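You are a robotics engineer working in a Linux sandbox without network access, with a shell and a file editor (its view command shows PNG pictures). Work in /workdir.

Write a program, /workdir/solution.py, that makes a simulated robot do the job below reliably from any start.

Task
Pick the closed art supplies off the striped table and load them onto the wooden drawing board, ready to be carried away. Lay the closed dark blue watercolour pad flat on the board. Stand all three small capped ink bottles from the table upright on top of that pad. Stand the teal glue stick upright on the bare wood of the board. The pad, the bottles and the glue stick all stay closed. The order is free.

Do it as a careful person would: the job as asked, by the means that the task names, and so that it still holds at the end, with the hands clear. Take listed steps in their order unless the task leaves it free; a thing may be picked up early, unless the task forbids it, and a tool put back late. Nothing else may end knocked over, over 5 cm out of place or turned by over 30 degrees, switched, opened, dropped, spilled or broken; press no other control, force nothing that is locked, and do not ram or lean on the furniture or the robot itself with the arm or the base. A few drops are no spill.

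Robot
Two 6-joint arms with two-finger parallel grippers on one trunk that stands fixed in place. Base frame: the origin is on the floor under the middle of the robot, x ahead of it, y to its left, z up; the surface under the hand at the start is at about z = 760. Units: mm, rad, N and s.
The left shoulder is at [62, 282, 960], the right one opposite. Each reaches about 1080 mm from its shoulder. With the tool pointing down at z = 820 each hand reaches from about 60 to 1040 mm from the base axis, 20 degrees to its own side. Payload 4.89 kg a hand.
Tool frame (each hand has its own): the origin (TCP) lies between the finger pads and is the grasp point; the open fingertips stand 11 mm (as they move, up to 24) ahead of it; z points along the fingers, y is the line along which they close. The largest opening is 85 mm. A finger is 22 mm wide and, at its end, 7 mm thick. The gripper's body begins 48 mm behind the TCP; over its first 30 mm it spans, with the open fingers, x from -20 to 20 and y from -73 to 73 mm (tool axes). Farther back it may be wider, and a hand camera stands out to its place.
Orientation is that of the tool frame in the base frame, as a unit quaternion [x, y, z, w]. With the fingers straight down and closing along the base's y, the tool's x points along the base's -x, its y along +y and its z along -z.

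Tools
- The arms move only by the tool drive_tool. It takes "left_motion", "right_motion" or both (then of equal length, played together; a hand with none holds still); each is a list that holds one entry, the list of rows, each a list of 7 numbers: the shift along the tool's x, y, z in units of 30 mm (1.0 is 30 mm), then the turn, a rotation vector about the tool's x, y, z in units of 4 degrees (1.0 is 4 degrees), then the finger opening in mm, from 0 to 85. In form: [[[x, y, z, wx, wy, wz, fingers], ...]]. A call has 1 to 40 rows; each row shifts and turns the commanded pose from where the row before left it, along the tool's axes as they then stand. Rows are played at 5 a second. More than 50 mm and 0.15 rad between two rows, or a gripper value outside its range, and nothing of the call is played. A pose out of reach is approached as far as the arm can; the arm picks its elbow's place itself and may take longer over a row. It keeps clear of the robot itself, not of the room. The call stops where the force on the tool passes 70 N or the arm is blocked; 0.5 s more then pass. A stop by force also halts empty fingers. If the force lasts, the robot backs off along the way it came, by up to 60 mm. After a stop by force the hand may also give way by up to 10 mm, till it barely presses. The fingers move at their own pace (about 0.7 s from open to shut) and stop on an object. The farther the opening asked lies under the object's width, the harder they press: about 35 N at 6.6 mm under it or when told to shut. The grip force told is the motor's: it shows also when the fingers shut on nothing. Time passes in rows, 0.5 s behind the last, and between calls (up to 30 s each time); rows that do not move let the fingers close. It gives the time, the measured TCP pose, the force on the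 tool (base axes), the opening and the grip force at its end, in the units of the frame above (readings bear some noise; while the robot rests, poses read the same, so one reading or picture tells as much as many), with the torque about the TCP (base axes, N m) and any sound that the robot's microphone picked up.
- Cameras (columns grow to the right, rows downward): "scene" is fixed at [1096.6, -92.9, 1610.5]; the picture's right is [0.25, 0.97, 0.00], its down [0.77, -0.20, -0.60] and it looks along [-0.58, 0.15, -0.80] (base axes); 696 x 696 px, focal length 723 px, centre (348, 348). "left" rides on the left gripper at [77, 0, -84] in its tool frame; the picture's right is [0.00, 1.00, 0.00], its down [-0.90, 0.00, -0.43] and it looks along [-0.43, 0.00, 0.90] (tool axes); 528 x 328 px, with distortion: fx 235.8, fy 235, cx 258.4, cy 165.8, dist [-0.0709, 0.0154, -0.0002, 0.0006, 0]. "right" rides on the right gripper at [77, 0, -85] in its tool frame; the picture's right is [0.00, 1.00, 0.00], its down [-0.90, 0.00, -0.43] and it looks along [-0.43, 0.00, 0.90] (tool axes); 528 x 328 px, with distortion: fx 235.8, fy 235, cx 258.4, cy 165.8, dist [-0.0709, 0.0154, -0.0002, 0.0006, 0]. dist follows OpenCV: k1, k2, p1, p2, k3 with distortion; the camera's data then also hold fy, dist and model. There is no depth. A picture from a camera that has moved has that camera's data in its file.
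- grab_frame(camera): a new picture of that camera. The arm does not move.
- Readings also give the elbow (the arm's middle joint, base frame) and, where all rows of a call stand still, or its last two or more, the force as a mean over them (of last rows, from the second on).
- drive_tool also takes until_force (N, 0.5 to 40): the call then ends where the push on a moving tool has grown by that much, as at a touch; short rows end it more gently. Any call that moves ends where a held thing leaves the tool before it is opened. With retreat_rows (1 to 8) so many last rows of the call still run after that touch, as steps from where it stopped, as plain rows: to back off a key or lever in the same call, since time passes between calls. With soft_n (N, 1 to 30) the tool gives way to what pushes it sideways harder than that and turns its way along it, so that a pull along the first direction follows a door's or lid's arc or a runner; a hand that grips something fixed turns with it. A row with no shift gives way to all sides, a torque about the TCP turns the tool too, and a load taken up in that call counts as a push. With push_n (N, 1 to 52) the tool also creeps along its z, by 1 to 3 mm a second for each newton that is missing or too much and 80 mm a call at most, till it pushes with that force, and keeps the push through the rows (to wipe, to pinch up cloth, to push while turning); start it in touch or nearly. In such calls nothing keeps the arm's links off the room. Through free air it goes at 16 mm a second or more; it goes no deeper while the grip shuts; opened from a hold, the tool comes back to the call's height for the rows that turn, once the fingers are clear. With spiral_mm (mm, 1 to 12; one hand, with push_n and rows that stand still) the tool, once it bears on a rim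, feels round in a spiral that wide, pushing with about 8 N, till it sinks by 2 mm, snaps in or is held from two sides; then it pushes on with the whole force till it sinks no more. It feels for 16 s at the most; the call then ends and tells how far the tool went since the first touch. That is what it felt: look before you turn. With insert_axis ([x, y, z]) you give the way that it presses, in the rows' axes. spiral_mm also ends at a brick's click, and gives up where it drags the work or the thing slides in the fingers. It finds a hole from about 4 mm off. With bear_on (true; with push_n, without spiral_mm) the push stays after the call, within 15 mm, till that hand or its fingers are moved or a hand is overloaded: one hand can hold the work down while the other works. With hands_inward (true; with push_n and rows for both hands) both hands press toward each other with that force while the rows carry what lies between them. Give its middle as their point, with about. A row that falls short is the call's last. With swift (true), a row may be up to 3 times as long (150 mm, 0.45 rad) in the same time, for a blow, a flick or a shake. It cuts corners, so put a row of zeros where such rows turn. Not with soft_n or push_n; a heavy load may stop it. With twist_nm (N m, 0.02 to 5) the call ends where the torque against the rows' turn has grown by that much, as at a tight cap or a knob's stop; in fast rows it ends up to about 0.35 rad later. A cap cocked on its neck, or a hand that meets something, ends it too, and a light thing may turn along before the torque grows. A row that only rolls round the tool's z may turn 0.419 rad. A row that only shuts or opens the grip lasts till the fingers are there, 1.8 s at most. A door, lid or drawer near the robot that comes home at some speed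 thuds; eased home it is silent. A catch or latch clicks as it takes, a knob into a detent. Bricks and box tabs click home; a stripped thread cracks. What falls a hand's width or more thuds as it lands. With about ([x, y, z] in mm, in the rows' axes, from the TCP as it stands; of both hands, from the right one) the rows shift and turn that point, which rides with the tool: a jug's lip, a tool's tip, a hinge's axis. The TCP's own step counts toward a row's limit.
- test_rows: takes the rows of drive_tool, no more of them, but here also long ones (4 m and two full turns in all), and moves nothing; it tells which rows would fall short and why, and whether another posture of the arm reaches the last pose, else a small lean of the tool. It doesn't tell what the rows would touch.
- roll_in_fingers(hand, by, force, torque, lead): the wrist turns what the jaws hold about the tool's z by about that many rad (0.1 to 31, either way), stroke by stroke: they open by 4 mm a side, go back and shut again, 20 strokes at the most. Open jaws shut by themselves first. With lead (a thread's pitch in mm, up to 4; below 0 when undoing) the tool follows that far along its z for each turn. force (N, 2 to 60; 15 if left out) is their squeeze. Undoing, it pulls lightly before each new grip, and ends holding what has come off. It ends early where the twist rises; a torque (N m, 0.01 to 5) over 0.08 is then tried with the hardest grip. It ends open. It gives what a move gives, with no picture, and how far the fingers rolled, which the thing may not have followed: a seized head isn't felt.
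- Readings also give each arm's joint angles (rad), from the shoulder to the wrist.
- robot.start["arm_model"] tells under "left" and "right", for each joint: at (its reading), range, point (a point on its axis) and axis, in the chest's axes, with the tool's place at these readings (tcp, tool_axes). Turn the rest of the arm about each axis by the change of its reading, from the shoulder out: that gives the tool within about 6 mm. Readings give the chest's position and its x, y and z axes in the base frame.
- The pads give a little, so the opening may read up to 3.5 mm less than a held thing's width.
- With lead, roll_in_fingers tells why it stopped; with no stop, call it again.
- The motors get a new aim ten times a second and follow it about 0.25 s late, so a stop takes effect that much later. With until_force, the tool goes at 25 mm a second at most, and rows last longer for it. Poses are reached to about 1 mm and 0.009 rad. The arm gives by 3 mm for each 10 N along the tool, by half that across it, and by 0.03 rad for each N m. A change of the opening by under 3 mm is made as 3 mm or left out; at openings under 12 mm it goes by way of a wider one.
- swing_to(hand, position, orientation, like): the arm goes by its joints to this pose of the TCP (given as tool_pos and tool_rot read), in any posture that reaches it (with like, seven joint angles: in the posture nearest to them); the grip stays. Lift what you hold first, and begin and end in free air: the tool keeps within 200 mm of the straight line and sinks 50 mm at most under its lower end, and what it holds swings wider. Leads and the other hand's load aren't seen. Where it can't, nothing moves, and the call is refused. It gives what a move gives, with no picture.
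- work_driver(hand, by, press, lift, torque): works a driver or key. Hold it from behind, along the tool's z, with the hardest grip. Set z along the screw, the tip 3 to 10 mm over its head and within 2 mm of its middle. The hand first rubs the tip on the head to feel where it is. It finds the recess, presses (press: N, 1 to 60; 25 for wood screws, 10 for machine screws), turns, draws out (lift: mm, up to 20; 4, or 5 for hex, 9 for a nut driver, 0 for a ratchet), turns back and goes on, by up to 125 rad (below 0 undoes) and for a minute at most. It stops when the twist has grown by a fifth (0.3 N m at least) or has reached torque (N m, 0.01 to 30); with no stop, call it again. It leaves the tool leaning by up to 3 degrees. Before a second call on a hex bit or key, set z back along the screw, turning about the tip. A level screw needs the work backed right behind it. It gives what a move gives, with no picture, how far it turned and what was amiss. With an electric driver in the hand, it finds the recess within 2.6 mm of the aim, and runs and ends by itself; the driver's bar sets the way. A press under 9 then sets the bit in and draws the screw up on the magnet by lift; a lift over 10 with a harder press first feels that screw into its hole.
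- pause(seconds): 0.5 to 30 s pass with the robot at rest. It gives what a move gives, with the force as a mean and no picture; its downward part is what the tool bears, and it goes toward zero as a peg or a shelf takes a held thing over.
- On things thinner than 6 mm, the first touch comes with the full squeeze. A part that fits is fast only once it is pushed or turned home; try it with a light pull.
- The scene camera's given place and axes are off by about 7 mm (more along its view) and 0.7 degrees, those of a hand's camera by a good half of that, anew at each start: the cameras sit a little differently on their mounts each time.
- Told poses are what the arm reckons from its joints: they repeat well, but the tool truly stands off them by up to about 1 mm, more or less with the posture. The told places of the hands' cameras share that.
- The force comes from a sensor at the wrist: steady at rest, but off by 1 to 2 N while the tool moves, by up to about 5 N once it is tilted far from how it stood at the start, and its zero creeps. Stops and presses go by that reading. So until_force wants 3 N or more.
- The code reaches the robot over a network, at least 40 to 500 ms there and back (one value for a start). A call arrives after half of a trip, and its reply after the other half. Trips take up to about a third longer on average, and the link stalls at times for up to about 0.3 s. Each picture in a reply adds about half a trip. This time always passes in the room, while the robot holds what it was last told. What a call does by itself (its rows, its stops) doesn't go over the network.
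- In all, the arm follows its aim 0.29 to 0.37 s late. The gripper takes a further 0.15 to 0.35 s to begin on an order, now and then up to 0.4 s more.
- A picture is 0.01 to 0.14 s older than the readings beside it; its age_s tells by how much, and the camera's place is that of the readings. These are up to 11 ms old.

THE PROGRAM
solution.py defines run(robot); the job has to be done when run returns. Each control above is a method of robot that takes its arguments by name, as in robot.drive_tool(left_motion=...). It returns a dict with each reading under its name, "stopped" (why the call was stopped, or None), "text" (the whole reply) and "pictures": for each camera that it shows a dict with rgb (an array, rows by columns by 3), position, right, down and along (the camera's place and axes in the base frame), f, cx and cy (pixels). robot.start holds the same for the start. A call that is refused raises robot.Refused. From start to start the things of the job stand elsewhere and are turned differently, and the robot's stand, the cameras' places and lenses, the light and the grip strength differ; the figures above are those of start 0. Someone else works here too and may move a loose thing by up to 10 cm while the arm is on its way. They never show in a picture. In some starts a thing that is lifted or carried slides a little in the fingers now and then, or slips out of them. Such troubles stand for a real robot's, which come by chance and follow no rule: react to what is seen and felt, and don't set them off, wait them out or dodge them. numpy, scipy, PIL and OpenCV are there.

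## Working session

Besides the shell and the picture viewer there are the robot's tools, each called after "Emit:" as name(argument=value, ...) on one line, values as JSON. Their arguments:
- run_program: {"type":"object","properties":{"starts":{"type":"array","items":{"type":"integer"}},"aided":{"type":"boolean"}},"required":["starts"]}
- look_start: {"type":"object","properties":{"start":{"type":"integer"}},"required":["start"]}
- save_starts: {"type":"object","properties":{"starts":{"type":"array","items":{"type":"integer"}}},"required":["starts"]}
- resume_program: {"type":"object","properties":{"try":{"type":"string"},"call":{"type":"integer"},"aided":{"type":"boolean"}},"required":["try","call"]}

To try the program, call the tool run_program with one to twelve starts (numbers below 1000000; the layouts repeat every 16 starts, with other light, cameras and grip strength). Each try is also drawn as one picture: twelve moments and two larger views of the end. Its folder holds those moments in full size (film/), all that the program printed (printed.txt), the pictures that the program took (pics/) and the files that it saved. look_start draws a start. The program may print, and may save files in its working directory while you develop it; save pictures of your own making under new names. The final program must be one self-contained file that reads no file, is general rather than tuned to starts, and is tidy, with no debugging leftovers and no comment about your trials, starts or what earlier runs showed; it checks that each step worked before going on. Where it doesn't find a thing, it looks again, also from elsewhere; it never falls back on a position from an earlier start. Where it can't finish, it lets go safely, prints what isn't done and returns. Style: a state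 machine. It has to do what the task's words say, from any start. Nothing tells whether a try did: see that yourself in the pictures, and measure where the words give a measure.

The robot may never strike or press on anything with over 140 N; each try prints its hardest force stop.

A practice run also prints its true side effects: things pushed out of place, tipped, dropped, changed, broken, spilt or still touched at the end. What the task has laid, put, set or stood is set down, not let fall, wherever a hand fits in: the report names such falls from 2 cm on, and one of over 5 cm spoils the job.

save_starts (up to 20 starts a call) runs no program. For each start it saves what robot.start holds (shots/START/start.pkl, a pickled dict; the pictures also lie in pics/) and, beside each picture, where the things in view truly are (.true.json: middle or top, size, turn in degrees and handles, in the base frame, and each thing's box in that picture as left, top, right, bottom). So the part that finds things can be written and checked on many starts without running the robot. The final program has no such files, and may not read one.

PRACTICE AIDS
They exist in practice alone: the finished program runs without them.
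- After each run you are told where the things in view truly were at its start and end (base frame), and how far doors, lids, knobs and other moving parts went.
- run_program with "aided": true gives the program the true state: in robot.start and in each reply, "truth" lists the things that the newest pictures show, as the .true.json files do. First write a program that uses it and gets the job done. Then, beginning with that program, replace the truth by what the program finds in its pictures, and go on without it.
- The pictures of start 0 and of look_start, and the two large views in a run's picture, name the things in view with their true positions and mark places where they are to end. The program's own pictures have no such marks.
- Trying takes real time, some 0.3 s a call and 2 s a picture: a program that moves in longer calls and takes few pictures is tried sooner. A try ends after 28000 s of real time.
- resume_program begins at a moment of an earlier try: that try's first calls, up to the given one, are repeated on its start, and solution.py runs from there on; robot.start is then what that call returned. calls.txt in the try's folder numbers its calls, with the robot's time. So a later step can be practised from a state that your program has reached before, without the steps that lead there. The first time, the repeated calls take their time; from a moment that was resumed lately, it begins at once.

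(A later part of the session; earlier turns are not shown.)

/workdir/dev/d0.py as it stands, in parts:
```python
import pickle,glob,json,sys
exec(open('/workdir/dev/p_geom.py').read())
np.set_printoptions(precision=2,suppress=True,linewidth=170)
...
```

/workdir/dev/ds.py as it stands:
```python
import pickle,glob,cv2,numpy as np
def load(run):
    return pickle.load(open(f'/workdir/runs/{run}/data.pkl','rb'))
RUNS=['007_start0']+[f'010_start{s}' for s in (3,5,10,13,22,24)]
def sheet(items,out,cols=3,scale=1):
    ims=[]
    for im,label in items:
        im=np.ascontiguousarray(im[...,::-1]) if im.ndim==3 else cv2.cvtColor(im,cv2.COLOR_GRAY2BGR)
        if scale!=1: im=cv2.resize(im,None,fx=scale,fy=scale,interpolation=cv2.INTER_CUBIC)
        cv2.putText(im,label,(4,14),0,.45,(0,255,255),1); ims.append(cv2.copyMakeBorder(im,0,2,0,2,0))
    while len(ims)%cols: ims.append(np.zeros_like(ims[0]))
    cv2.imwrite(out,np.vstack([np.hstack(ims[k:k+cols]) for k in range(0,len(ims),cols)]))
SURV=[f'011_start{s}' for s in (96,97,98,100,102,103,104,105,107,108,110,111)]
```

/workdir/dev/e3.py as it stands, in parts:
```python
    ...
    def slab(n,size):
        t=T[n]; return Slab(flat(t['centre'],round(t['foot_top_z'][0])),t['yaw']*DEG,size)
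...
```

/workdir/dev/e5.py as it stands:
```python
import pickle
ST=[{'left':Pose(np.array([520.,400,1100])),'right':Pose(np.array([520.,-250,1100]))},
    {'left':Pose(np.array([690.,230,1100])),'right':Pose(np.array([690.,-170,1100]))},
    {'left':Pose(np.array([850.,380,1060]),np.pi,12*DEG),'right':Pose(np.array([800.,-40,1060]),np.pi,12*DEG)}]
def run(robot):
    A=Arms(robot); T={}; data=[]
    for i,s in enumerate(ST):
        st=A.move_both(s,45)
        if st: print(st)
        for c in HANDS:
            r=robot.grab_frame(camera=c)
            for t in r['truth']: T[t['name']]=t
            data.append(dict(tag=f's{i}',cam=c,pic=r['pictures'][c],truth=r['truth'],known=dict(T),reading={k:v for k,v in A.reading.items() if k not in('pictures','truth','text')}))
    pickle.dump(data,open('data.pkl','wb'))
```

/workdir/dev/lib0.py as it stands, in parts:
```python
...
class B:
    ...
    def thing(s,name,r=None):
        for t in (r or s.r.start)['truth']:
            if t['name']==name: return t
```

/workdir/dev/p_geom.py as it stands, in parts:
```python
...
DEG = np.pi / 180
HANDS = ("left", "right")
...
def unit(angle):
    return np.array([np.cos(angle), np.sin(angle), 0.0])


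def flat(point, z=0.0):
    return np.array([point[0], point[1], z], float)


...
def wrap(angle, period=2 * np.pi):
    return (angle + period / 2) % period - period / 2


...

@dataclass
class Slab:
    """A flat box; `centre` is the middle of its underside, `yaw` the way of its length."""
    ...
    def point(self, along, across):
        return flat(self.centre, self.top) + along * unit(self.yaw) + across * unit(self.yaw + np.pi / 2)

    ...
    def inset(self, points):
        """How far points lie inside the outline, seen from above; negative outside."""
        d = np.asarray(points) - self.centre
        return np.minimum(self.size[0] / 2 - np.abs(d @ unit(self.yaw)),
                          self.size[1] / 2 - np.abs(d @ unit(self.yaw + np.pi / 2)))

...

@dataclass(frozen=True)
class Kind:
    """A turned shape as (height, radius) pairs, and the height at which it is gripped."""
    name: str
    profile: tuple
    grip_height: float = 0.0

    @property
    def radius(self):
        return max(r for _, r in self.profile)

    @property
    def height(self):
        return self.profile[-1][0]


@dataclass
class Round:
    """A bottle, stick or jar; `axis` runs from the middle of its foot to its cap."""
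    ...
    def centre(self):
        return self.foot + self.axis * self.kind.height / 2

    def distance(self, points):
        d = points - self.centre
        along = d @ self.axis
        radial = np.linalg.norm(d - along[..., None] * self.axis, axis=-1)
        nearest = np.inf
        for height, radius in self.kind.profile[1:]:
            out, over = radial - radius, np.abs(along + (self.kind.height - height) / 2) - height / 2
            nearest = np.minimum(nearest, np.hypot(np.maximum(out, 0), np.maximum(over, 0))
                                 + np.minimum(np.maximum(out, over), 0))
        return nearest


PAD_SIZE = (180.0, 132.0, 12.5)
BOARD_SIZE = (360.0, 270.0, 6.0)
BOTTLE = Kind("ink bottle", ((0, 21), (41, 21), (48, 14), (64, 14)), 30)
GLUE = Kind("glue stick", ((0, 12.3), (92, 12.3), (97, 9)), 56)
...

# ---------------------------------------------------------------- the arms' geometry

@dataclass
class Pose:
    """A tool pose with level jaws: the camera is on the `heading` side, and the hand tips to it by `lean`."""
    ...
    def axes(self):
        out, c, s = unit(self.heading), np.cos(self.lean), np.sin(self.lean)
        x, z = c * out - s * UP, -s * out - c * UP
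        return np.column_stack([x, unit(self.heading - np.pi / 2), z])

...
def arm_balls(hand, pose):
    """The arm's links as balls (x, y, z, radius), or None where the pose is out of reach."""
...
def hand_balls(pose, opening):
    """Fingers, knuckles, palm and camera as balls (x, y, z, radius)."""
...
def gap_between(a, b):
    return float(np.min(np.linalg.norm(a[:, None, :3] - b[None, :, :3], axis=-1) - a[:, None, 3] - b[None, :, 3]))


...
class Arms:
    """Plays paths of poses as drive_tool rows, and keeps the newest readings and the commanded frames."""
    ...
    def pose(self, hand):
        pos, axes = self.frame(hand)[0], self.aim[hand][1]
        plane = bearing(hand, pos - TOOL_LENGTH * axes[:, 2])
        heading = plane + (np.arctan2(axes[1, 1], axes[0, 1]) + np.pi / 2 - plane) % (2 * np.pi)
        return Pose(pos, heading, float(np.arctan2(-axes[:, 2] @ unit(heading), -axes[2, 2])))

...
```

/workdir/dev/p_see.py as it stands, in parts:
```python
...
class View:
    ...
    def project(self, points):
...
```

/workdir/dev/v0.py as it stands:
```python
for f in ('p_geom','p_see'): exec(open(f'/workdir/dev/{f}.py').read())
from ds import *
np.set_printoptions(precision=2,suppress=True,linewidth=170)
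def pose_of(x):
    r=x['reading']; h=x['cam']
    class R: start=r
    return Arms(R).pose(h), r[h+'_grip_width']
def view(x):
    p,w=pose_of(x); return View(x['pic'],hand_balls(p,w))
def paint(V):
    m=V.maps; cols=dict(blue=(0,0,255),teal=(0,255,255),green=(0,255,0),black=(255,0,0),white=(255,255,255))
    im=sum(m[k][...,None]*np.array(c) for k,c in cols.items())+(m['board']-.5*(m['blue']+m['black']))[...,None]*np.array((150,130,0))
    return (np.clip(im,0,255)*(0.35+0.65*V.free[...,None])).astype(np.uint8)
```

View /tmp/a.png

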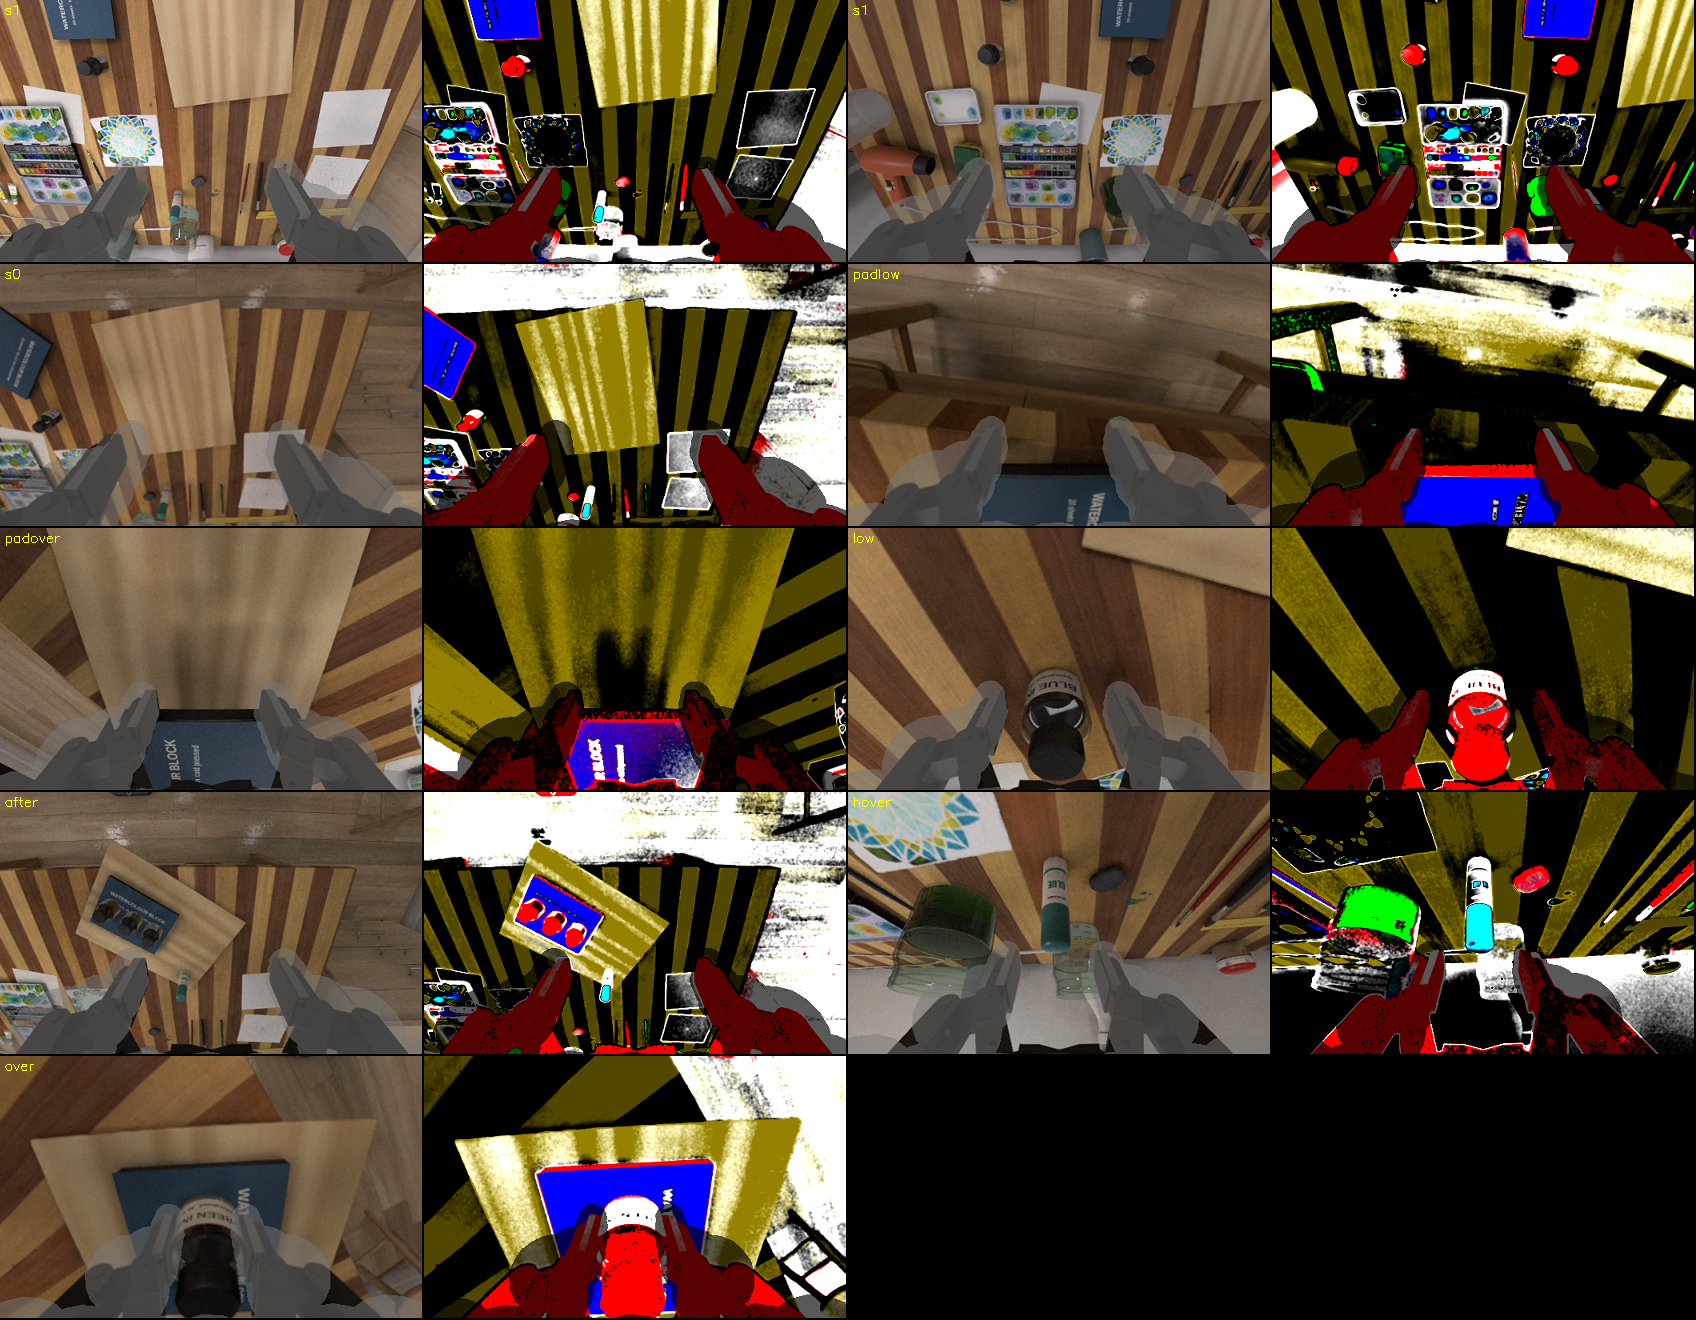

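```bash
cd /workdir/dev && python -c "
exec(open('v0.py').read())
for r in ['010_start3','010_start22','010_start5']:
  d=load(r); print(r)
  for cam in ['left']:
   for x in d:
    if x['cam']!=cam: continue
    s=cv2.GaussianBlur(x['pic']['rgb'].astype(np.float32),(0,0),0.8)+4; l=np.log(s); u=l[...,0]-l[...,2]; v=l[...,1]-(l[...,0]+l[...,2])/2; L=s.mean(2)
    dk=(u>.55)&(v<.02)&(L>30); lt=(u>.55)&(v>.08)&(L>40); pad=(u<-.15)&(v<.12)&(L<110); pad=cv2.erode(pad.astype(np.uint8),np.ones((5,5)))>0
    fing=np.zeros_like(pad); fing[310:325,60:90]=1
    f=lambda m:np.array([np.median(u[m]),np.median(v[m]),np.median(L[m])]) if m.sum()>100 else None
    print('  ',x['tag'].ljust(9),'mean',round(L.mean()),'dark',f(dk),'light',f(lt),'pad',f(pad),'finger',f(fing))
" | head -70
```

```text
010_start3
   survey    mean 80 dark [ 0.74 -0.02 57.33] light [ 0.72  0.11 93.8 ] pad [-0.48  0.03 64.84] finger [ 0.11 -0.02 12.6 ]
   far       mean 87 dark [ 0.75 -0.02 58.46] light [ 0.72  0.11 96.8 ] pad [-0.4   0.01 73.12] finger [ 0.09 -0.02 21.81]
   padhover  mean 85 dark [ 0.82 -0.02 66.91] light [  0.68   0.1  122.46] pad [-0.51  0.04 61.36] finger [ 0.25 -0.01 29.49]
   padlow    mean 70 dark [ 0.8  -0.02 59.33] light [  0.7    0.1  111.63] pad [-0.46  0.02 61.34] finger [ 0.28  0.   26.17]
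   padhover  mean 86 dark [ 0.82 -0.02 66.79] light [  0.68   0.1  121.24] pad [-0.49  0.03 63.25] finger [ 0.2  -0.   31.08]
   padlow    mean 78 dark [ 0.82 -0.01 57.  ] light [  0.69   0.1  102.66] pad [-0.47  0.03 56.98] finger [ 0.26 -0.02 25.11]
   padup     mean 80 dark [ 0.83 -0.02 63.69] light [  0.68   0.1  110.5 ] pad [-0.48  0.03 60.05] finger [ 0.22 -0.01 30.61]
   padover   mean 85 dark [ 0.73 -0.03 62.12] light [ 0.74  0.1  95.45] pad [-0.35 -0.   64.67] finger [ 0.31  0.   21.63]
   afterpad  mean 86 dark [ 0.74 -0.02 63.55] light [  0.71   0.11 104.03] pad [-0.51  0.03 63.52] finger [ 0.12 -0.01 14.69]
   hover     mean 81 dark [ 0.81 -0.02 59.14] light [  0.72   0.1  103.78] pad None finger [ 0.25 -0.01 21.58]
   low       mean 74 dark [ 0.81 -0.02 57.19] light [ 0.75  0.1  98.34] pad None finger [ 0.26  0.   23.03]
   held      mean 86 dark [ 0.8  -0.02 67.2 ] light [  0.74   0.1  111.2 ] pad None finger [ 0.25 -0.01 27.8 ]
   over      mean 85 dark [ 0.73 -0.03 64.68] light [ 0.73  0.11 97.42] pad [-0.46  0.02 69.06] finger [ 0.21 -0.03 28.99]
   released  mean 76 dark [ 0.73 -0.03 57.31] light [ 0.73  0.1  91.59] pad [-0.46  0.02 63.88] finger [ 0.22 -0.02 25.15]
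   after     mean 88 dark [ 0.74 -0.02 65.22] light [  0.71   0.11 106.72] pad [-0.5   0.03 62.8 ] finger [ 0.1  -0.   14.51]
   after     mean 79 dark [ 0.75 -0.02 58.46] light [ 0.72  0.11 95.99] pad [-0.51  0.04 54.  ] finger [ 0.13 -0.03 12.39]
   after     mean 86 dark [ 0.74 -0.02 63.82] light [  0.71   0.11 104.41] pad [-0.51  0.03 56.16] finger [ 0.12 -0.01 14.91]
   hover     mean 88 dark [ 0.74 -0.03 56.03] light [ 0.73  0.11 92.37] pad None finger [ 0.32  0.01 25.89]
   low       mean 80 dark [ 0.76 -0.03 59.21] light [ 0.75  0.11 84.78] pad None finger [ 0.24  0.03 29.7 ]
   held      mean 77 dark [ 0.75 -0.02 54.77] light [ 0.74  0.11 86.11] pad None finger [  0.08   0.   156.39]
   over      mean 90 dark [ 0.72 -0.02 59.56] light [ 0.73  0.11 91.85] pad [-0.45  0.02 66.41] finger [  0.09   0.   158.22]
   released  mean 89 dark [ 0.7  -0.03 61.12] light [ 0.73  0.1  86.26] pad [-0.43  0.01 63.28] finger [ 0.47  0.05 23.43]
   after     mean 80 dark [ 0.75 -0.02 59.63] light [ 0.72  0.11 97.8 ] pad [-0.52  0.04 52.43] finger [ 0.13 -0.01 12.75]
010_start22
   survey    mean 76 dark [ 0.67 -0.05 52.28] light [ 0.66  0.09 87.15] pad [-0.59  0.01 54.86] finger [-0.04 -0.04 14.22]
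   far       mean 79 dark [ 0.7  -0.04 52.71] light [ 0.67  0.1  85.29] pad [-0.88 -0.08 45.98] finger [-0.   -0.03 21.98]
   padhover  mean 76 dark [ 0.78 -0.03 62.95] light [  0.61   0.09 110.68] pad [-0.62  0.02 55.56] finger [ 0.   -0.04 11.83]
   padlow    mean 70 dark [ 0.79 -0.03 54.44] light [ 0.62  0.09 98.83] pad [-0.61  0.01 51.01] finger [ 0.04 -0.03 10.4 ]
   padup     mean 63 dark [ 0.79 -0.03 54.01] light [ 0.62  0.09 99.21] pad [-0.64  0.02 47.93] finger [ 0.03 -0.02 10.11]
   padover   mean 72 dark [ 0.64 -0.06 54.71] light [ 0.67  0.09 90.46] pad [-0.58  0.01 43.12] finger [ 0.05 -0.02  8.48]
   afterpad  mean 71 dark [ 0.68 -0.04 50.22] light [ 0.66  0.09 83.66] pad [-0.59  0.01 52.05] finger [-0.04 -0.05 13.65]
   hover     mean 76 dark [ 0.73 -0.04 58.27] light [ 0.67  0.09 94.47] pad [-0.64  0.03 53.7 ] finger [ 0.02 -0.03 18.33]
   low       mean 67 dark [ 0.73 -0.04 54.22] light [ 0.79  0.11 87.29] pad [-0.66  0.03 49.47] finger [ 0.01 -0.03 19.15]
   held      mean 67 dark [ 0.74 -0.04 54.53] light [ 0.75  0.1  85.19] pad [-0.66  0.03 49.49] finger [ 0.09 -0.06 15.89]
   over      mean 72 dark [ 0.7  -0.05 54.87] light [ 0.69  0.09 84.44] pad [-0.53  0.01 59.96] finger [ 0.16 -0.04 20.55]
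   released  mean 67 dark [ 0.68 -0.04 52.8 ] light [ 0.69  0.09 80.71] pad [-0.53  0.01 57.19] finger [ 0.1  -0.05 13.73]
   after     mean 80 dark [ 0.67 -0.05 57.24] light [ 0.65  0.09 94.32] pad [-0.58  0.01 57.46] finger [-0.03 -0.04 16.29]
   hover     mean 68 dark [ 0.81 -0.03 52.87] light [ 0.62  0.09 91.57] pad [-0.42  0.08 84.12] finger [ 0.04 -0.03 10.04]
   low       mean 59 dark [ 0.83 -0.03 47.05] light [ 0.62  0.09 83.96] pad None finger [ 0.07 -0.04  9.56]
   held      mean 67 dark [ 0.8  -0.03 54.37] light [ 0.62  0.09 92.88] pad [-0.39  0.09 98.45] finger [ 0.14 -0.04 17.44]
   over      mean 63 dark [ 0.72 -0.05 54.15] light [ 0.8   0.11 88.97] pad [-0.64  0.02 48.24] finger [ 0.14 -0.04 17.23]
   released  mean 61 dark [ 0.71 -0.05 54.76] light [ 0.8   0.11 88.56] pad [-0.64  0.02 45.02] finger [ 0.16 -0.05 14.34]
   after     mean 77 dark [ 0.67 -0.04 54.69] light [ 0.66  0.09 90.42] pad [-0.58  0.01 53.46] finger [-0.04 -0.05 15.15]
   after     mean 74 dark [ 0.68 -0.04 52.96] light [ 0.66  0.09 87.63] pad [-0.6   0.02 49.76] finger [-0.04 -0.05 14.81]
   hover     mean 75 dark [ 0.68 -0.04 53.78] light [ 0.68  0.09 90.58] pad None finger [ 0.15 -0.05 22.51]
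   low       mean 71 dark [ 0.69 -0.05 50.86] light [ 0.68  0.09 79.28] pad None finger [ 0.18 -0.04 21.54]
   held      mean 71 dark [ 0.68 -0.05 50.7 ] light [ 0.68  0.09 85.28] pad [-0.55  0.07 77.45] finger [ 0.17 -0.02 21.93]
   over      mean 67 dark [ 0.69 -0.05 44.43] light [ 0.68  0.09 74.58] pad [-0.49 -0.   53.68] finger [ 0.17 -0.02 19.24]
   released  mean 75 dark [ 0.66 -0.05 48.23] light [ 0.67  0.09 80.52] pad [-0.47 -0.   60.7 ] finger [ 0.15 -0.03 21.78]
   after     mean 73 dark [ 0.68 -0.04 52.64] light [ 0.66  0.09 87.07] pad [-0.61  0.02 49.16] finger [-0.03 -0.05 14.65]
010_start5
   survey    mean 102 dark [ 0.6  -0.02 70.24] light [  0.59   0.12 115.29] pad None finger [-0.06 -0.01 27.25]
   far       mean 99 dark [ 0.62 -0.02 63.74] light [  0.61   0.12 105.44] pad [-1.02 -0.06 44.76] finger [-0.01 -0.01 27.88]
   padhover  mean 86 dark [ 0.72 -0.01 57.55] light [ 0.69  0.12 81.21] pad [-0.63  0.04 63.33] finger [-0.   -0.   17.37]
   padlow    mean 67 dark [ 0.71 -0.02 49.13] light [ 0.7   0.11 57.37] pad [-0.46  0.02 58.07] finger [ 0.01 -0.01 17.14]
   padup     mean 69 dark [ 0.73 -0.01 48.23] light [ 0.74  0.12 69.07] pad [-0.44  0.02 52.93] finger [ 0.02  0.   16.92]
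   padover   mean 73 dark [ 0.59 -0.02 51.31] light [ 0.57  0.11 89.81] pad [-0.64  0.04 49.78] finger [ 0.17  0.01 13.08]
   afterpad  mean 89 dark [ 0.61 -0.02 63.12] light [  0.6    0.12 103.83] pad [-0.64  0.04 57.5 ] finger [-0.06 -0.01 23.78]
   hover     mean 94 dark [ 0.69 -0.01 60.66] light [  0.6    0.12 113.31] pad None finger [ 0.07 -0.   15.14]
   low       mean 84 dark [ 0.67 -0.01 54.34] light [ 0.71  0.13 88.82] pad None finger [ 0.1  -0.01 14.73]
   held      mean 90 dark [ 0.68 -0.01 58.99] light [  0.61   0.12 114.41] pad None finger [ 0.03 -0.01 23.09]
   over      mean 83 dark [ 0.59 -0.02 65.45] light [ 0.61  0.11 99.32] pad [-0.59  0.03 67.67] finger [ 0.02  0.01 25.27]
   released  mean 76 dark [ 0.59 -0.02 59.16] light [ 0.59  0.11 94.89] pad [-0.6   0.03 62.38] finger [-0.03 -0.   11.72]
   after     mean 91 dark [ 0.61 -0.02 64.68] light [  0.6    0.12 106.2 ] pad [-0.64  0.04 58.04] finger [-0.06 -0.01 24.5 ]
   after     mean 94 dark [ 0.61 -0.02 67.56] light [  0.59   0.12 110.96] pad [-0.62  0.04 59.71] finger [-0.06 -0.01 25.98]
   after     mean 89 dark [ 0.61 -0.02 63.7 ] light [  0.6    0.12 104.9 ] pad [-0.62  0.04 55.16] finger [-0.06 -0.01 24.11]
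   hover     mean 100 dark [ 0.64 -0.01 64.9 ] light [  0.65   0.12 108.21] pad [-0.2   0.08 79.76] finger [ 0.2   0.03 26.09]
   low       mean 80 dark [ 0.69 -0.   63.4 ] light [ 0.66  0.13 94.39] pad [-0.23  0.08 80.36] finger [ 0.14  0.05 26.26]
   held      mean 78 dark [ 0.65 -0.01 58.18] light [ 0.66  0.13 90.81] pad None finger [ 0.15  0.05 24.41]Exception ignored on flushing sys.stdout:
BrokenPipeError: [Errno 32] Broken pipe
```

```bash
cd /workdir/dev && python -c "
exec(open('v0.py').read())
R=[]
for r in SURV:
  d=load(r); T=d[-1]['known']
  for cam in HANDS:
    x=[x for x in d if x['cam']==cam][0]; V=view(x)
    s=cv2.GaussianBlur(x['pic']['rgb'].astype(np.float32),(0,0),0.8)+4; l=np.log(s); u=l[...,0]-l[...,2]; v=l[...,1]-(l[...,0]+l[...,2])/2; L=s.mean(2)
    wood=(u>.42)&(u<1.1); ref=np.percentile(L[wood],75); dk=wood&(L<.7*ref)&(u>.5)
    b=T['drawing board']; B=Slab(flat(b['centre'],760),b['yaw']*DEG,BOARD_SIZE)
    p=V.project(np.array([B.point(a,c) for a in np.linspace(-160,160,30) for c in np.linspace(-120,120,30)])).round().astype(int); p=p[(p[:,0]>0)&(p[:,0]<527)&(p[:,1]>0)&(p[:,1]<200)]
    bo=[np.median(f[p[:,1],p[:,0]]) for f in (u,v,L/ref)]
    wh=(abs(u)<.3)&(abs(v)<.1)&(L>1.2*ref)
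    lo,hi=np.percentile(v[wood],[25,85]); y=wood&(v>hi)
    R.append([cam=='left',ref,np.median(u[wood]),np.median(u[dk]),np.median(u[y]),np.median(u[wh]),*bo,lo,hi,np.median(v[wh])])
R=np.array(R); print(R[R[:,0]==1]); print(R[R[:,0]==0])
for s in (0,1):
  Q=R[R[:,0]==s]; print([(round(np.mean(Q[:,6]-Q[:,k]),3),round(np.std(Q[:,6]-Q[:,k]),3)) for k in (2,3,4,5)],np.std(Q[:,6]))
"
```

```text
[[  1.    98.9    0.67   0.71   0.69   0.03   0.46   0.06   1.14  -0.01   0.11  -0.01]
 [  1.   108.06   0.63   0.65   0.65  -0.02   0.4    0.06   1.17  -0.01   0.12   0.  ]
 [  1.   113.34   0.66   0.69   0.68   0.03   0.43   0.03   1.15  -0.04   0.09  -0.02]
 [  1.   108.29   0.69   0.72   0.7    0.04   0.45   0.06   1.13  -0.01   0.11  -0.  ]
 [  1.   105.76   0.68   0.71   0.7    0.03   0.46   0.07   1.12   0.01   0.13   0.01]
 [  1.   122.8    0.66   0.68   0.67   0.02   0.43   0.04   1.1   -0.03   0.09  -0.02]
 [  1.   115.97   0.69   0.75   0.72   0.06   0.47   0.07   1.1    0.02   0.12   0.  ]
 [  1.   102.99   0.66   0.69   0.68   0.02   0.45   0.05   1.08  -0.02   0.1   -0.02]
 [  1.   114.     0.65   0.68   0.67   0.02   0.45   0.03   1.07  -0.03   0.09  -0.03]
 [  1.    98.67   0.66   0.7    0.67   0.     0.43   0.06   1.13  -0.01   0.11  -0.01]
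 [  1.   112.63   0.63   0.78   0.77   0.1    0.53   0.05   1.12   0.     0.09  -0.02]
 [  1.   111.8    0.69   0.78   0.76   0.09   0.52   0.07   1.09   0.03   0.12   0.01]]
[[  0.   123.96   0.7    0.82   0.71   0.07   0.49   0.08   1.11   0.01   0.13   0.01]
 [  0.   127.23   0.71   0.81   0.7    0.06   0.52   0.05   1.02  -0.02   0.09  -0.02]
 [  0.   140.64   0.71   0.83   0.72   0.08   0.51   0.05   1.07  -0.02   0.1   -0.01]
 [  0.   124.71   0.67   0.79   0.66   0.03   0.45   0.06   1.06  -0.01   0.11  -0.  ]
 [  0.   104.04   0.69   0.82   0.69   0.03   0.46   0.08   1.05   0.01   0.13   0.01]
 [  0.   102.78   0.67   0.79   0.65   0.01   0.44   0.04   0.99  -0.03   0.09  -0.02]
 [  0.   126.7    0.6    0.71   0.58  -0.04   0.38   0.07   1.14  -0.     0.12   0.  ]
 [  0.   103.82   0.65   0.78   0.65   0.01   0.44   0.06   1.03  -0.     0.11  -0.  ]
 [  0.   101.91   0.68   0.79   0.68   0.03   0.47   0.05   1.02  -0.02   0.1   -0.01]
 [  0.   100.32   0.69   0.82   0.68   0.03   0.44   0.06   1.12  -0.     0.11   0.  ]
 [  0.   117.01   0.69   0.82   0.69   0.03   0.44   0.07   1.12   0.01   0.12   0.01]
 [  0.   111.05   0.72   0.85   0.74   0.06   0.53   0.08   1.03   0.02   0.13   0.01]]
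[(np.float64(-0.218), np.float64(0.02)), (np.float64(-0.339), np.float64(0.025)), (np.float64(-0.215), np.float64(0.017)), (np.float64(0.431), np.float64(0.017))] 0.041001278697436576
[(np.float64(-0.207), np.float64(0.037)), (np.float64(-0.255), np.float64(0.011)), (np.float64(-0.241), np.float64(0.007)), (np.float64(0.421), np.float64(0.008))] 0.036594791241545785
```

```bash
cd /workdir/dev && python - <<'EOF'
s=open('p_geom.py').read()
old=s[s.index('@dataclass(frozen=True)\nclass Kind'):s.index('@dataclass\nclass Round')]
new='''@dataclass(frozen=True)
class Kind:
    """A turned shape as a stack of (bottom, top, radius, colour) parts, and the height at which it is gripped."""
    name: str
    parts: tuple
    grip_height: float = 0.0

    @property
    def radius(self):
        return max(part[2] for part in self.parts)

    @property
    def height(self):
        return self.parts[-1][1]


'''
s=s.replace(old,new)
s=s.replace('''        for height, radius in self.kind.profile[1:]:
            out, over = radial - radius, np.abs(along + (self.kind.height - height) / 2) - height / 2
''','''        for bottom, top, radius, _ in self.kind.parts:
            out, over = radial - radius, np.abs(along + (self.kind.height - top - bottom) / 2) - (top - bottom) / 2
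''')
old=s[s.index('BOTTLE = Kind'):s.index("\n\n# ---------------------------------------------------------------- the arms")]
s=s.replace(old,'''BOTTLE = Kind("ink bottle", ((0, 42, 21, "ink"), (42, 63, 14, "black")), 30)
GLUE = Kind("glue stick", ((0, 56, 12.3, "white"), (56, 96, 12.3, "teal")), 56)
JAR = Kind("jar", ((0, 122, 55, "green"),))
''')
open('p_geom.py','w').write(s)
EOF
cat > p_see.py <<'EOF'


# ---------------------------------------------------------------- seeing

TABLE_AREA = (250.0, 1250.0, -760.0, 800.0)


def ramp(value, zero, one):
    return np.clip((value - zero) / (one - zero), 0, 1)


def tones(rgb):
    """Each pixel's warmth (red over blue), greenness and brightness."""
    smooth = cv2.GaussianBlur(np.asarray(rgb, np.float32), (0, 0), 0.8) + 4
    red, green, blue = np.moveaxis(np.log(smooth), 2, 0)
    return red - blue, green - (red + blue) / 2, smooth.mean(axis=2)


def wood_brightness(warm, light):
    wooden = (warm > 0.42) & (warm < 1.1)
    return float(np.percentile(light[wooden] if wooden.mean() > 0.03 else light, 75))


def white_balance(rgb):
    """A camera's colour cast, from the white paper in a wide view, and how bright pale wood is in it."""
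    warm, green, light = tones(rgb)
    wood = wood_brightness(warm, light)
    paper = (np.abs(warm) < 0.3) & (np.abs(green) < 0.1) & (light > 1.2 * wood)
    return (np.median(warm[paper]), np.median(green[paper]), wood) if paper.mean() > 0.005 else (0.0, 0.0, wood)


def colour_maps(rgb, balance):
    """How much each pixel looks like each material, from 0 to 1."""
    warm, green, light = tones(rgb)
    warm, green = warm - balance[0], green - balance[1]
    light = light / np.clip(wood_brightness(warm, light), 0.85 * balance[2], 1.15 * balance[2])
    cold, grey = ramp(warm, -0.12, -0.34) * ramp(light, 1.2, 0.98), ramp(np.abs(green), 0.14, 0.08)
    maps = {"blue": cold * ramp(green, 0.18, 0.1),
            "teal": cold * ramp(green, 0.12, 0.2),
            "green": ramp(green, 0.14, 0.22) * ramp(light, 0.55, 0.42) * ramp(warm, -0.24, -0.08),
            "black": grey * ramp(np.abs(warm - 0.07), 0.42, 0.25) * ramp(light, 0.64, 0.5),
            "white": grey * ramp(np.abs(warm - 0.08), 0.28, 0.18) * ramp(light, 0.5, 0.64) * ramp(light, 1.5, 1.3),
            "wood": ramp(warm, 0.3, 0.38)}
    maps["ink"] = maps["black"] + maps["white"]
    maps["board"] = (maps["wood"] * ramp(light, 0.72, 0.88) * (1 - 0.5 * ramp(warm, 0.5, 0.6))
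                     + 0.5 * (maps["blue"] + maps["black"]))
    return {name: layer.astype(np.float32) for name, layer in maps.items()}


RIM = np.array([unit(k * np.pi / 10)[:2] for k in range(20)])


def circle(centre, axis, radius):
    side = np.array([axis[2], 0.0, -axis[0]]) if abs(axis[1]) < 0.8 else np.array([0.0, axis[2], -axis[1]])
    side /= np.linalg.norm(side)
    return centre + radius * RIM @ np.array([side, np.cross(axis, side)])


def rims(thing, part, grow=0.0):
    bottom, top, radius, _ = part
    rim = circle(thing.foot, thing.axis, radius + grow)
    return np.vstack([rim + thing.axis * (bottom - grow), rim + thing.axis * (top + grow)])


class View:
    """A hand camera's picture as colour maps, and which pixels the robot's own hand leaves free."""

    def __init__(self, picture, balance, own_balls):
        self.position = np.array(picture["position"], float)
        self.axes = np.array([picture["right"], picture["down"], picture["along"]], float)
        self.focal = np.array([picture["f"], picture.get("fy", picture["f"])])
        self.middle = np.array([picture["cx"], picture["cy"]])
        self.distortion = picture.get("dist", (0,) * 5)
        self.maps = colour_maps(picture["rgb"], balance)
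        self.free = np.ones_like(self.maps["wood"])
        self.free[-22:] = 0
        for ball in own_balls:
            ray = ball[:3] - self.position
            if ray @ self.axes[2] > ball[3] + 15:
                self.hide(circle(ball[:3], ray / np.linalg.norm(ray), ball[3] + 5))

    def project(self, points):
        local = (points - self.position) @ self.axes.T
        slope = local[..., :2] / np.maximum(local[..., 2:], 1.0)
        r2 = np.minimum(np.sum(slope ** 2, axis=-1, keepdims=True), 2.5)
        k1, k2, _, _, k3 = self.distortion
        pixels = self.middle + self.focal * slope * (1 + r2 * (k1 + r2 * (k2 + r2 * k3)))
        return np.clip(pixels, -1000, 1500).astype(np.float32)

    def hide(self, points):
        cv2.fillConvexPoly(self.free, cv2.convexHull(self.project(points)).round().astype(np.int32), 0)

    def nearness(self, points):
        return (400 / np.linalg.norm(points - self.position, axis=-1)) ** 3

    def sample(self, colour, points):
        """The colour at a grid of points, and how much each sample counts."""
        pixels = self.project(points)
        value, free = (cv2.remap(layer, pixels, None, cv2.INTER_LINEAR) for layer in (self.maps[colour], self.free))
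        return value, free * self.nearness(points)

    def match(self, thing):
        """How well a round thing's outline fits the colours, at most 1, and the share of it that is in sight."""
        parts = thing.kind.parts
        outlines = [self.project(rims(thing, part, grow)) for grow in (0, 5) for part in parts]
        low = np.maximum(np.min(outlines, axis=(0, 1)), 0).astype(int)
        high = np.minimum(np.max(outlines, axis=(0, 1)) + 2, self.free.shape[::-1]).astype(int)
        if np.any(high - low < 4):
            return 0.0, 0.0
        window = np.s_[low[1]:high[1], low[0]:high[0]]
        hulls = [cv2.convexHull(outline - low.astype(np.float32)) for outline in outlines]
        shapes = [cv2.fillConvexPoly(np.zeros(high[::-1] - low[::-1], np.uint8), (hull * 16).astype(np.int32), 255,
                                     cv2.LINE_AA, 4) / np.float32(255) for hull in hulls]
        free, covered, inside, seen = self.free[window], 0, [], []
        nearest_first = range(len(parts))[::-1 if (self.position - thing.centre) @ thing.axis > 0 else 1]
        for k in nearest_first:
            shown = shapes[k] * (1 - covered) * free
            covered = np.maximum(covered, shapes[k])
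            inside.append(np.sum(shown * self.maps[parts[k][3]][window]))
            seen.append(np.sum(shown))
        halo = [shapes[len(parts) + k] * (1 - covered) * free for k in range(len(parts))]
        around = sum(np.sum(ring * self.maps[part[3]][window]) for ring, part in zip(halo, parts))
        whole = cv2.contourArea(cv2.convexHull(np.vstack(hulls[:len(parts)])))
        return sum(inside) / (sum(seen) + 1) - around / (np.sum(halo) + 1), min(1.0, sum(seen) / whole)


def climb(score, start, steps, halvings=3):
    """A pattern search for the numbers that give the highest score."""
    best, value = np.array(start, float), score(start)
    for moves in (np.diag(steps) / 2 ** k for k in range(halvings + 1)):
        for _ in range(12):
            before = value
            for move in (*moves, *-moves):
                trial = score(best + move)
                if trial > value:
                    best, value = best + move, trial
            if value == before:
                break
    return best, value


def blend(views, colour, points):
    """The views' mean colour at a grid of points, and where any of them sees it."""
    samples = [view.sample(colour, points) for view in views]
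    weight = sum(w for _, w in samples)
    return (sum(v * w for v, w in samples) / (weight + 1e-6)).astype(np.float32), weight > 0.02


def table_grid(z, step):
    x, y = np.meshgrid(np.arange(*TABLE_AREA[:2], step), np.arange(*TABLE_AREA[2:], step), indexing="ij")
    return np.stack([x, y, np.full_like(x, z)], axis=-1)


def fit_slab(views, colour, slab):
    """The nearby place where the slab's top covers most of its colour, and the share of the top that shows it."""
    along, across = (np.linspace(-size / 2 + 1, size / 2 - 1, 60) for size in slab.size[:2])

    def placed(numbers):
        return Slab(flat(numbers, slab.centre[2]), numbers[2], slab.size)

    def evidence(numbers):
        value, seen = blend(views, colour, placed(numbers).point(along[:, None, None], across[None, :, None]))
        return (2 * value - 1) * seen, seen

    best, _ = climb(lambda n: evidence(n)[0].sum(), [*slab.centre[:2], slab.yaw], [4, 4, 6 / slab.size[0]])
    signs, seen = evidence(best)
    return placed(best), (1 + signs.sum() / max(seen.sum(), 150)) / 2


def find_slab(views, colour, size, floor):
    """The best place on the whole table for a slab of this colour and size."""
    step = 6.0
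    grid = table_grid(floor + size[2], step)
    value, seen = blend(views, colour, grid)
    evidence = np.where(seen, 2 * value - 1, -0.05).astype(np.float32)
    offsets = step * np.stack([*np.mgrid[-40:41, -40:41], np.zeros((81, 81))], axis=-1)
    best = -np.inf, None
    for yaw in np.arange(0, 180, 4) * DEG:
        stamp = ramp(Slab(np.zeros(3), yaw, size).inset(offsets), -step / 2, step / 2).astype(np.float32)
        cover = cv2.filter2D(evidence, -1, stamp, borderType=cv2.BORDER_CONSTANT)
        if cover.max() > best[0]:
            best = cover.max(), Slab(flat(grid.reshape(-1, 3)[cover.argmax()], floor), yaw, size)
    return fit_slab(views, colour, best[1])


def fit_round(views, thing, floor_at):
    """The nearby place, standing or lying as the thing does, where it fits the views best, and how well."""
    kind = thing.kind

    def placed(numbers):
        if thing.upright:
            return Round(kind, flat(numbers, floor))
        return Round(kind, flat(numbers, floor + kind.radius) - unit(numbers[2]) * kind.height / 2, unit(numbers[2]))

    def score(numbers):
        trial = placed(numbers)
        fits = np.array([view.match(trial) for view in views]).reshape(-1, 2)
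        weights = fits[:, 1] * [view.nearness(trial.centre) for view in views]
        return fits[:, 0] @ weights / (weights.sum() + 0.1)

    floor = floor_at(thing.centre)
    views = [view for view in views if view.match(thing)[1] > 0.25]
    start = [*thing.centre[:2], np.arctan2(thing.axis[1], thing.axis[0])][:2 if thing.upright else 3]
    best, value = climb(score, start, [4, 4, 0.2][:len(start)], 2)
    return placed(best), value


def colour_peaks(views, colour, z, radius, count):
    """The places at a height where discs of this colour stand out most."""
    step = 4.0
    grid = table_grid(z, step)
    value = cv2.GaussianBlur(blend(views, colour, grid)[0], (0, 0), 0.6 * radius / step)
    value -= 0.7 * cv2.GaussianBlur(value, (0, 0), 2.5 * radius / step)
    peaks = (value == cv2.dilate(value, np.ones((7, 7)))) & (value > 0.15)
    return grid[peaks][np.argsort(-value[peaks])[:count]]
EOF
cat > v0.py <<'EOF'
for f in ('p_geom','p_see'): exec(open(f'/workdir/dev/{f}.py').read())
from ds import *
import time
np.set_printoptions(precision=2,suppress=True,linewidth=170)
def pose_of(x):
    r=x['reading']; h=x['cam']
    class R: start=r
    return Arms(R).pose(h), r[h+'_grip_width']
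def bal(d): return {h:white_balance([x for x in d if x['cam']==h][0]['pic']['rgb']) for h in HANDS}
def view(x,b):
    p,w=pose_of(x); return View(x['pic'],b[x['cam']],hand_balls(p,w))
def paint(V):
    m=V.maps; cols=dict(blue=(0,0,255),teal=(0,255,255),green=(0,255,0),black=(255,0,0),white=(255,255,255))
    im=sum(m[k][...,None]*np.array(c) for k,c in cols.items())+(m['board']-.5*(m['blue']+m['black']))[...,None]*np.array((150,130,0))
    return (np.clip(im,0,255)*(0.35+0.65*V.free[...,None])).astype(np.uint8)
PADN='small watercolour block'
def err(s,t): return np.r_[(s.centre-t['centre'])[:2],wrap(s.yaw-t['yaw']*DEG,np.pi)/DEG]
EOF
cat > v1.py <<'EOF'
exec(open('v0.py').read())
for r in SURV:
    d=load(r); T=d[-1]['known']; b=bal(d); t0=time.time(); V=[view(x,b) for x in d]; t1=time.time()
    pad,ps=find_slab(V,'blue',PAD_SIZE,760); bo,bs=find_slab(V,'board',BOARD_SIZE,760); t2=time.time()
    print(r[4:],'pad',err(pad,T[PADN]),round(ps,2),'board',err(bo,T['drawing board']),round(bs,2))
    for kind,names in ((BOTTLE,[n for n in T if n.endswith('ink bottle')]),(GLUE,['glue stick'])):
        out=[]
        for p in colour_peaks(V,kind.parts[-1][3],760+kind.height-12,kind.parts[-1][2],8):
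            th,sc=fit_round(V,Round(kind,flat(p,760)),lambda p:760)
            e=min(((th.foot-T[n]['centre'])[:2] for n in names),key=np.linalg.norm)
            out.append((round(float(sc),2),e.round(1).tolist() if np.linalg.norm(e)<15 else 'X'+str(th.foot[:2].round())))
        print('    ',*sorted(out,key=lambda o:-o[0])[:len(names)+2])
print(t1-t0,t2-t1,time.time()-t2)
EOF
python v1.py
```

```text
start96 pad [ 0.    6.5  -0.24] 0.92 board [ 2.   -3.   -0.05] 0.89
     (0.65, [-1.0, 5.0]) (0.63, [-1.0, 6.0]) (0.52, [0.0, 6.0]) (0.51, 'X[ 947. -520.]') (0.22, 'X[ 626. -763.]')
     (0.53, [-1.0, -3.0]) (0.19, 'X[ 834. -200.]') (0.15, 'X[ 994. -120.]')
start97 pad [-5.5   5.    0.24] 0.93 board [1.   0.5  0.45] 0.93
     (0.6, [-5.0, 3.0]) (0.55, [-4.0, 4.0]) (0.53, [-6.0, 2.0]) (0.47, 'X[ 890. -518.]') (0.19, 'X[ 655. -766.]')
     (0.51, [-4.0, 4.0]) (0.14, 'X[ 784. -193.]') (0.09, 'X[ 778. -158.]')
start98 pad [-5.5   0.5  -0.95] 0.92 board [ 4.5 -2.   0. ] 0.9
     (0.62, [-6.0, 1.0]) (0.6, [-7.0, 1.0]) (0.55, [-1.0, 1.0]) (0.53, 'X[ 940. -472.]') (0.23, 'X[ 669. -714.]')
     (0.67, [4.0, -2.0]) (0.16, 'X[ 825. -155.]') (0.15, 'X[996. -82.]')
start100 pad [-1.   -3.5   0.09] 0.94 board [ 3.5  1.  -0.4] 0.96
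     (0.65, [3.0, -1.0]) (0.63, [3.0, -5.0]) (0.61, [1.0, -5.0]) (0.48, 'X[ 963. -541.]') (0.3, 'X[1237.  -40.]')
     (0.67, [5.0, 1.0]) (0.17, 'X[ 836. -208.]') (0.17, 'X[1014. -130.]')
start102 pad [-2.    1.   -0.48] 0.91 board [-1.5  -6.   -0.36] 0.96
     (0.65, [0.0, -1.0]) (0.58, [1.0, -2.0]) (0.51, 'X[ 898. -476.]') (0.45, [-3.0, -5.0]) (0.22, 'X[ 670. -722.]')
     (0.52, [-3.0, -7.0]) (0.19, 'X[ 790. -159.]') (0.14, 'X[738. -92.]')
start103 pad [1.   2.   0.34] 0.93 board [ 1.   -3.5  -0.24] 0.92
     (0.62, [0.0, -1.0]) (0.59, [2.0, 4.0]) (0.53, [0.0, 5.0]) (0.47, 'X[ 896. -516.]') (0.18, 'X[ 656. -760.]')
     (0.54, [-1.0, -2.0]) (0.15, 'X[ 791. -192.]') (0.1, 'X[ 776. -160.]')
start104 pad [-1.   -1.   -0.67] 0.91 board [-1.5  -6.   -0.43] 0.91
     (0.62, [-1.0, -4.0]) (0.61, [-4.0, 1.0]) (0.6, [-2.0, 2.0]) (0.54, 'X[ 940. -520.]') (0.19, 'X[ 710. -741.]')
     (0.59, [-2.0, -1.0]) (0.17, 'X[ 827. -193.]') (0.14, 'X[ 785. -127.]')
start105 pad [-3.   -2.   -0.42] 0.94 board [-5.5  -3.    0.57] 0.96
     (0.62, [-1.0, -3.0]) (0.6, [-4.0, 0.0]) (0.58, [0.0, -4.0]) (0.44, 'X[ 899. -527.]') (0.21, 'X[ 610. -768.]')
     (0.65, [-5.0, -3.0]) (0.17, 'X[ 791. -206.]') (0.12, 'X[ 739. -128.]')
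start107 pad [-3.   -4.5  -0.24] 0.93 board [ 7.    0.5  -0.07] 0.95
     (0.57, [0.0, -4.0]) (0.55, [-2.0, -6.0]) (0.55, [-4.0, -10.0]) (0.44, 'X[ 897. -591.]') (0.13, 'X[1197.  568.]')
     (0.5, [7.0, 3.0]) (0.17, 'X[ 785. -243.]') (0.13, 'X[ 783. -280.]')
start108 pad [-1.   -1.5   0.43] 0.93 board [-3.   -2.   -0.43] 0.95
     (0.62, [2.0, -5.0]) (0.62, [-1.0, -1.0]) (0.6, [0.0, -4.0]) (0.48, 'X[ 959. -539.]') (0.29, 'X[1246.  -40.]')
     (0.63, [0.0, -2.0]) (0.18, 'X[ 835. -207.]') (0.15, 'X[ 996. -128.]')
start110 pad [ 0.    1.5  -0.19] 0.89 board [-8.   -2.    0.73] 0.95
     (0.61, [2.0, 0.0]) (0.59, [1.0, 0.0]) (0.46, 'X[ 953. -528.]') (0.39, [-4.0, -5.0]) (0.16, 'X[ 718. -750.]')
     (0.52, [-3.0, -6.0]) (0.19, 'X[ 835. -203.]') (0.14, 'X[ 997. -126.]')
start111 pad [ 1.5  -4.    2.24] 0.89 board [ 0.   -3.   -0.07] 0.96
     (0.62, [2.0, -6.0]) (0.57, [3.0, -2.0]) (0.55, [6.0, -3.0]) (0.49, 'X[ 953. -479.]') (0.22, 'X[ 763. -715.]')
     (0.65, [4.0, -4.0]) (0.15, 'X[ 833. -158.]') (0.11, 'X[1006.  -86.]')
0.07457089424133301 0.5425217151641846 0.6384799480438232
```

```bash
cd /workdir && python - <<'EOF'
s=open('dev/e5.py').read()
a=s.index('ST=['); b=s.index('def run')
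s=s[:a]+'''def P(x,y,z,h=180,l=0): return Pose(np.array([x,y,z],float),h*DEG,l*DEG)
ST=[{'left':P(480,370,1100),'right':P(480,-200,1100)},
    {'left':P(680,230,1100),'right':P(680,-190,1100)},
    {'left':P(840,330,1060,180,5),'right':P(790,-70,1060,180,5)},
    {'left':P(700,480,1080,90),'right':P(660,-130,1080,100)},
    {'left':P(680,130,1080,260),'right':P(660,-400,1080,270)}]
'''+s[b:]
open('dev/e5.py','w').write(s)
EOF
cat dev/p_geom.py dev/e5.py > solution.py && python - <<'EOF'
exec(open('/workdir/solution.py').read())
for s in ST:
    b={h:arm_balls(h,s[h]) for h in HANDS}
    print([None if v is None else v[:,:3].max(0).round() for v in b.values()], gap_between(*b.values()))
EOF
```

```text
[array([ 480.,  501., 1375.]), array([ 480., -200., 1384.])] 446.11363519814336
[array([ 680.,  407., 1362.]), array([ 680., -190., 1362.])] 328.0
[array([ 830.,  478., 1321.]), array([ 780.,  -70., 1321.])] 303.3891532154899
[array([ 700.,  597., 1362.]), array([ 660., -130., 1353.])] 460.53370943730044
[array([ 680.,  377., 1345.]), array([ 660., -288., 1374.])] 430.4252863944597
```

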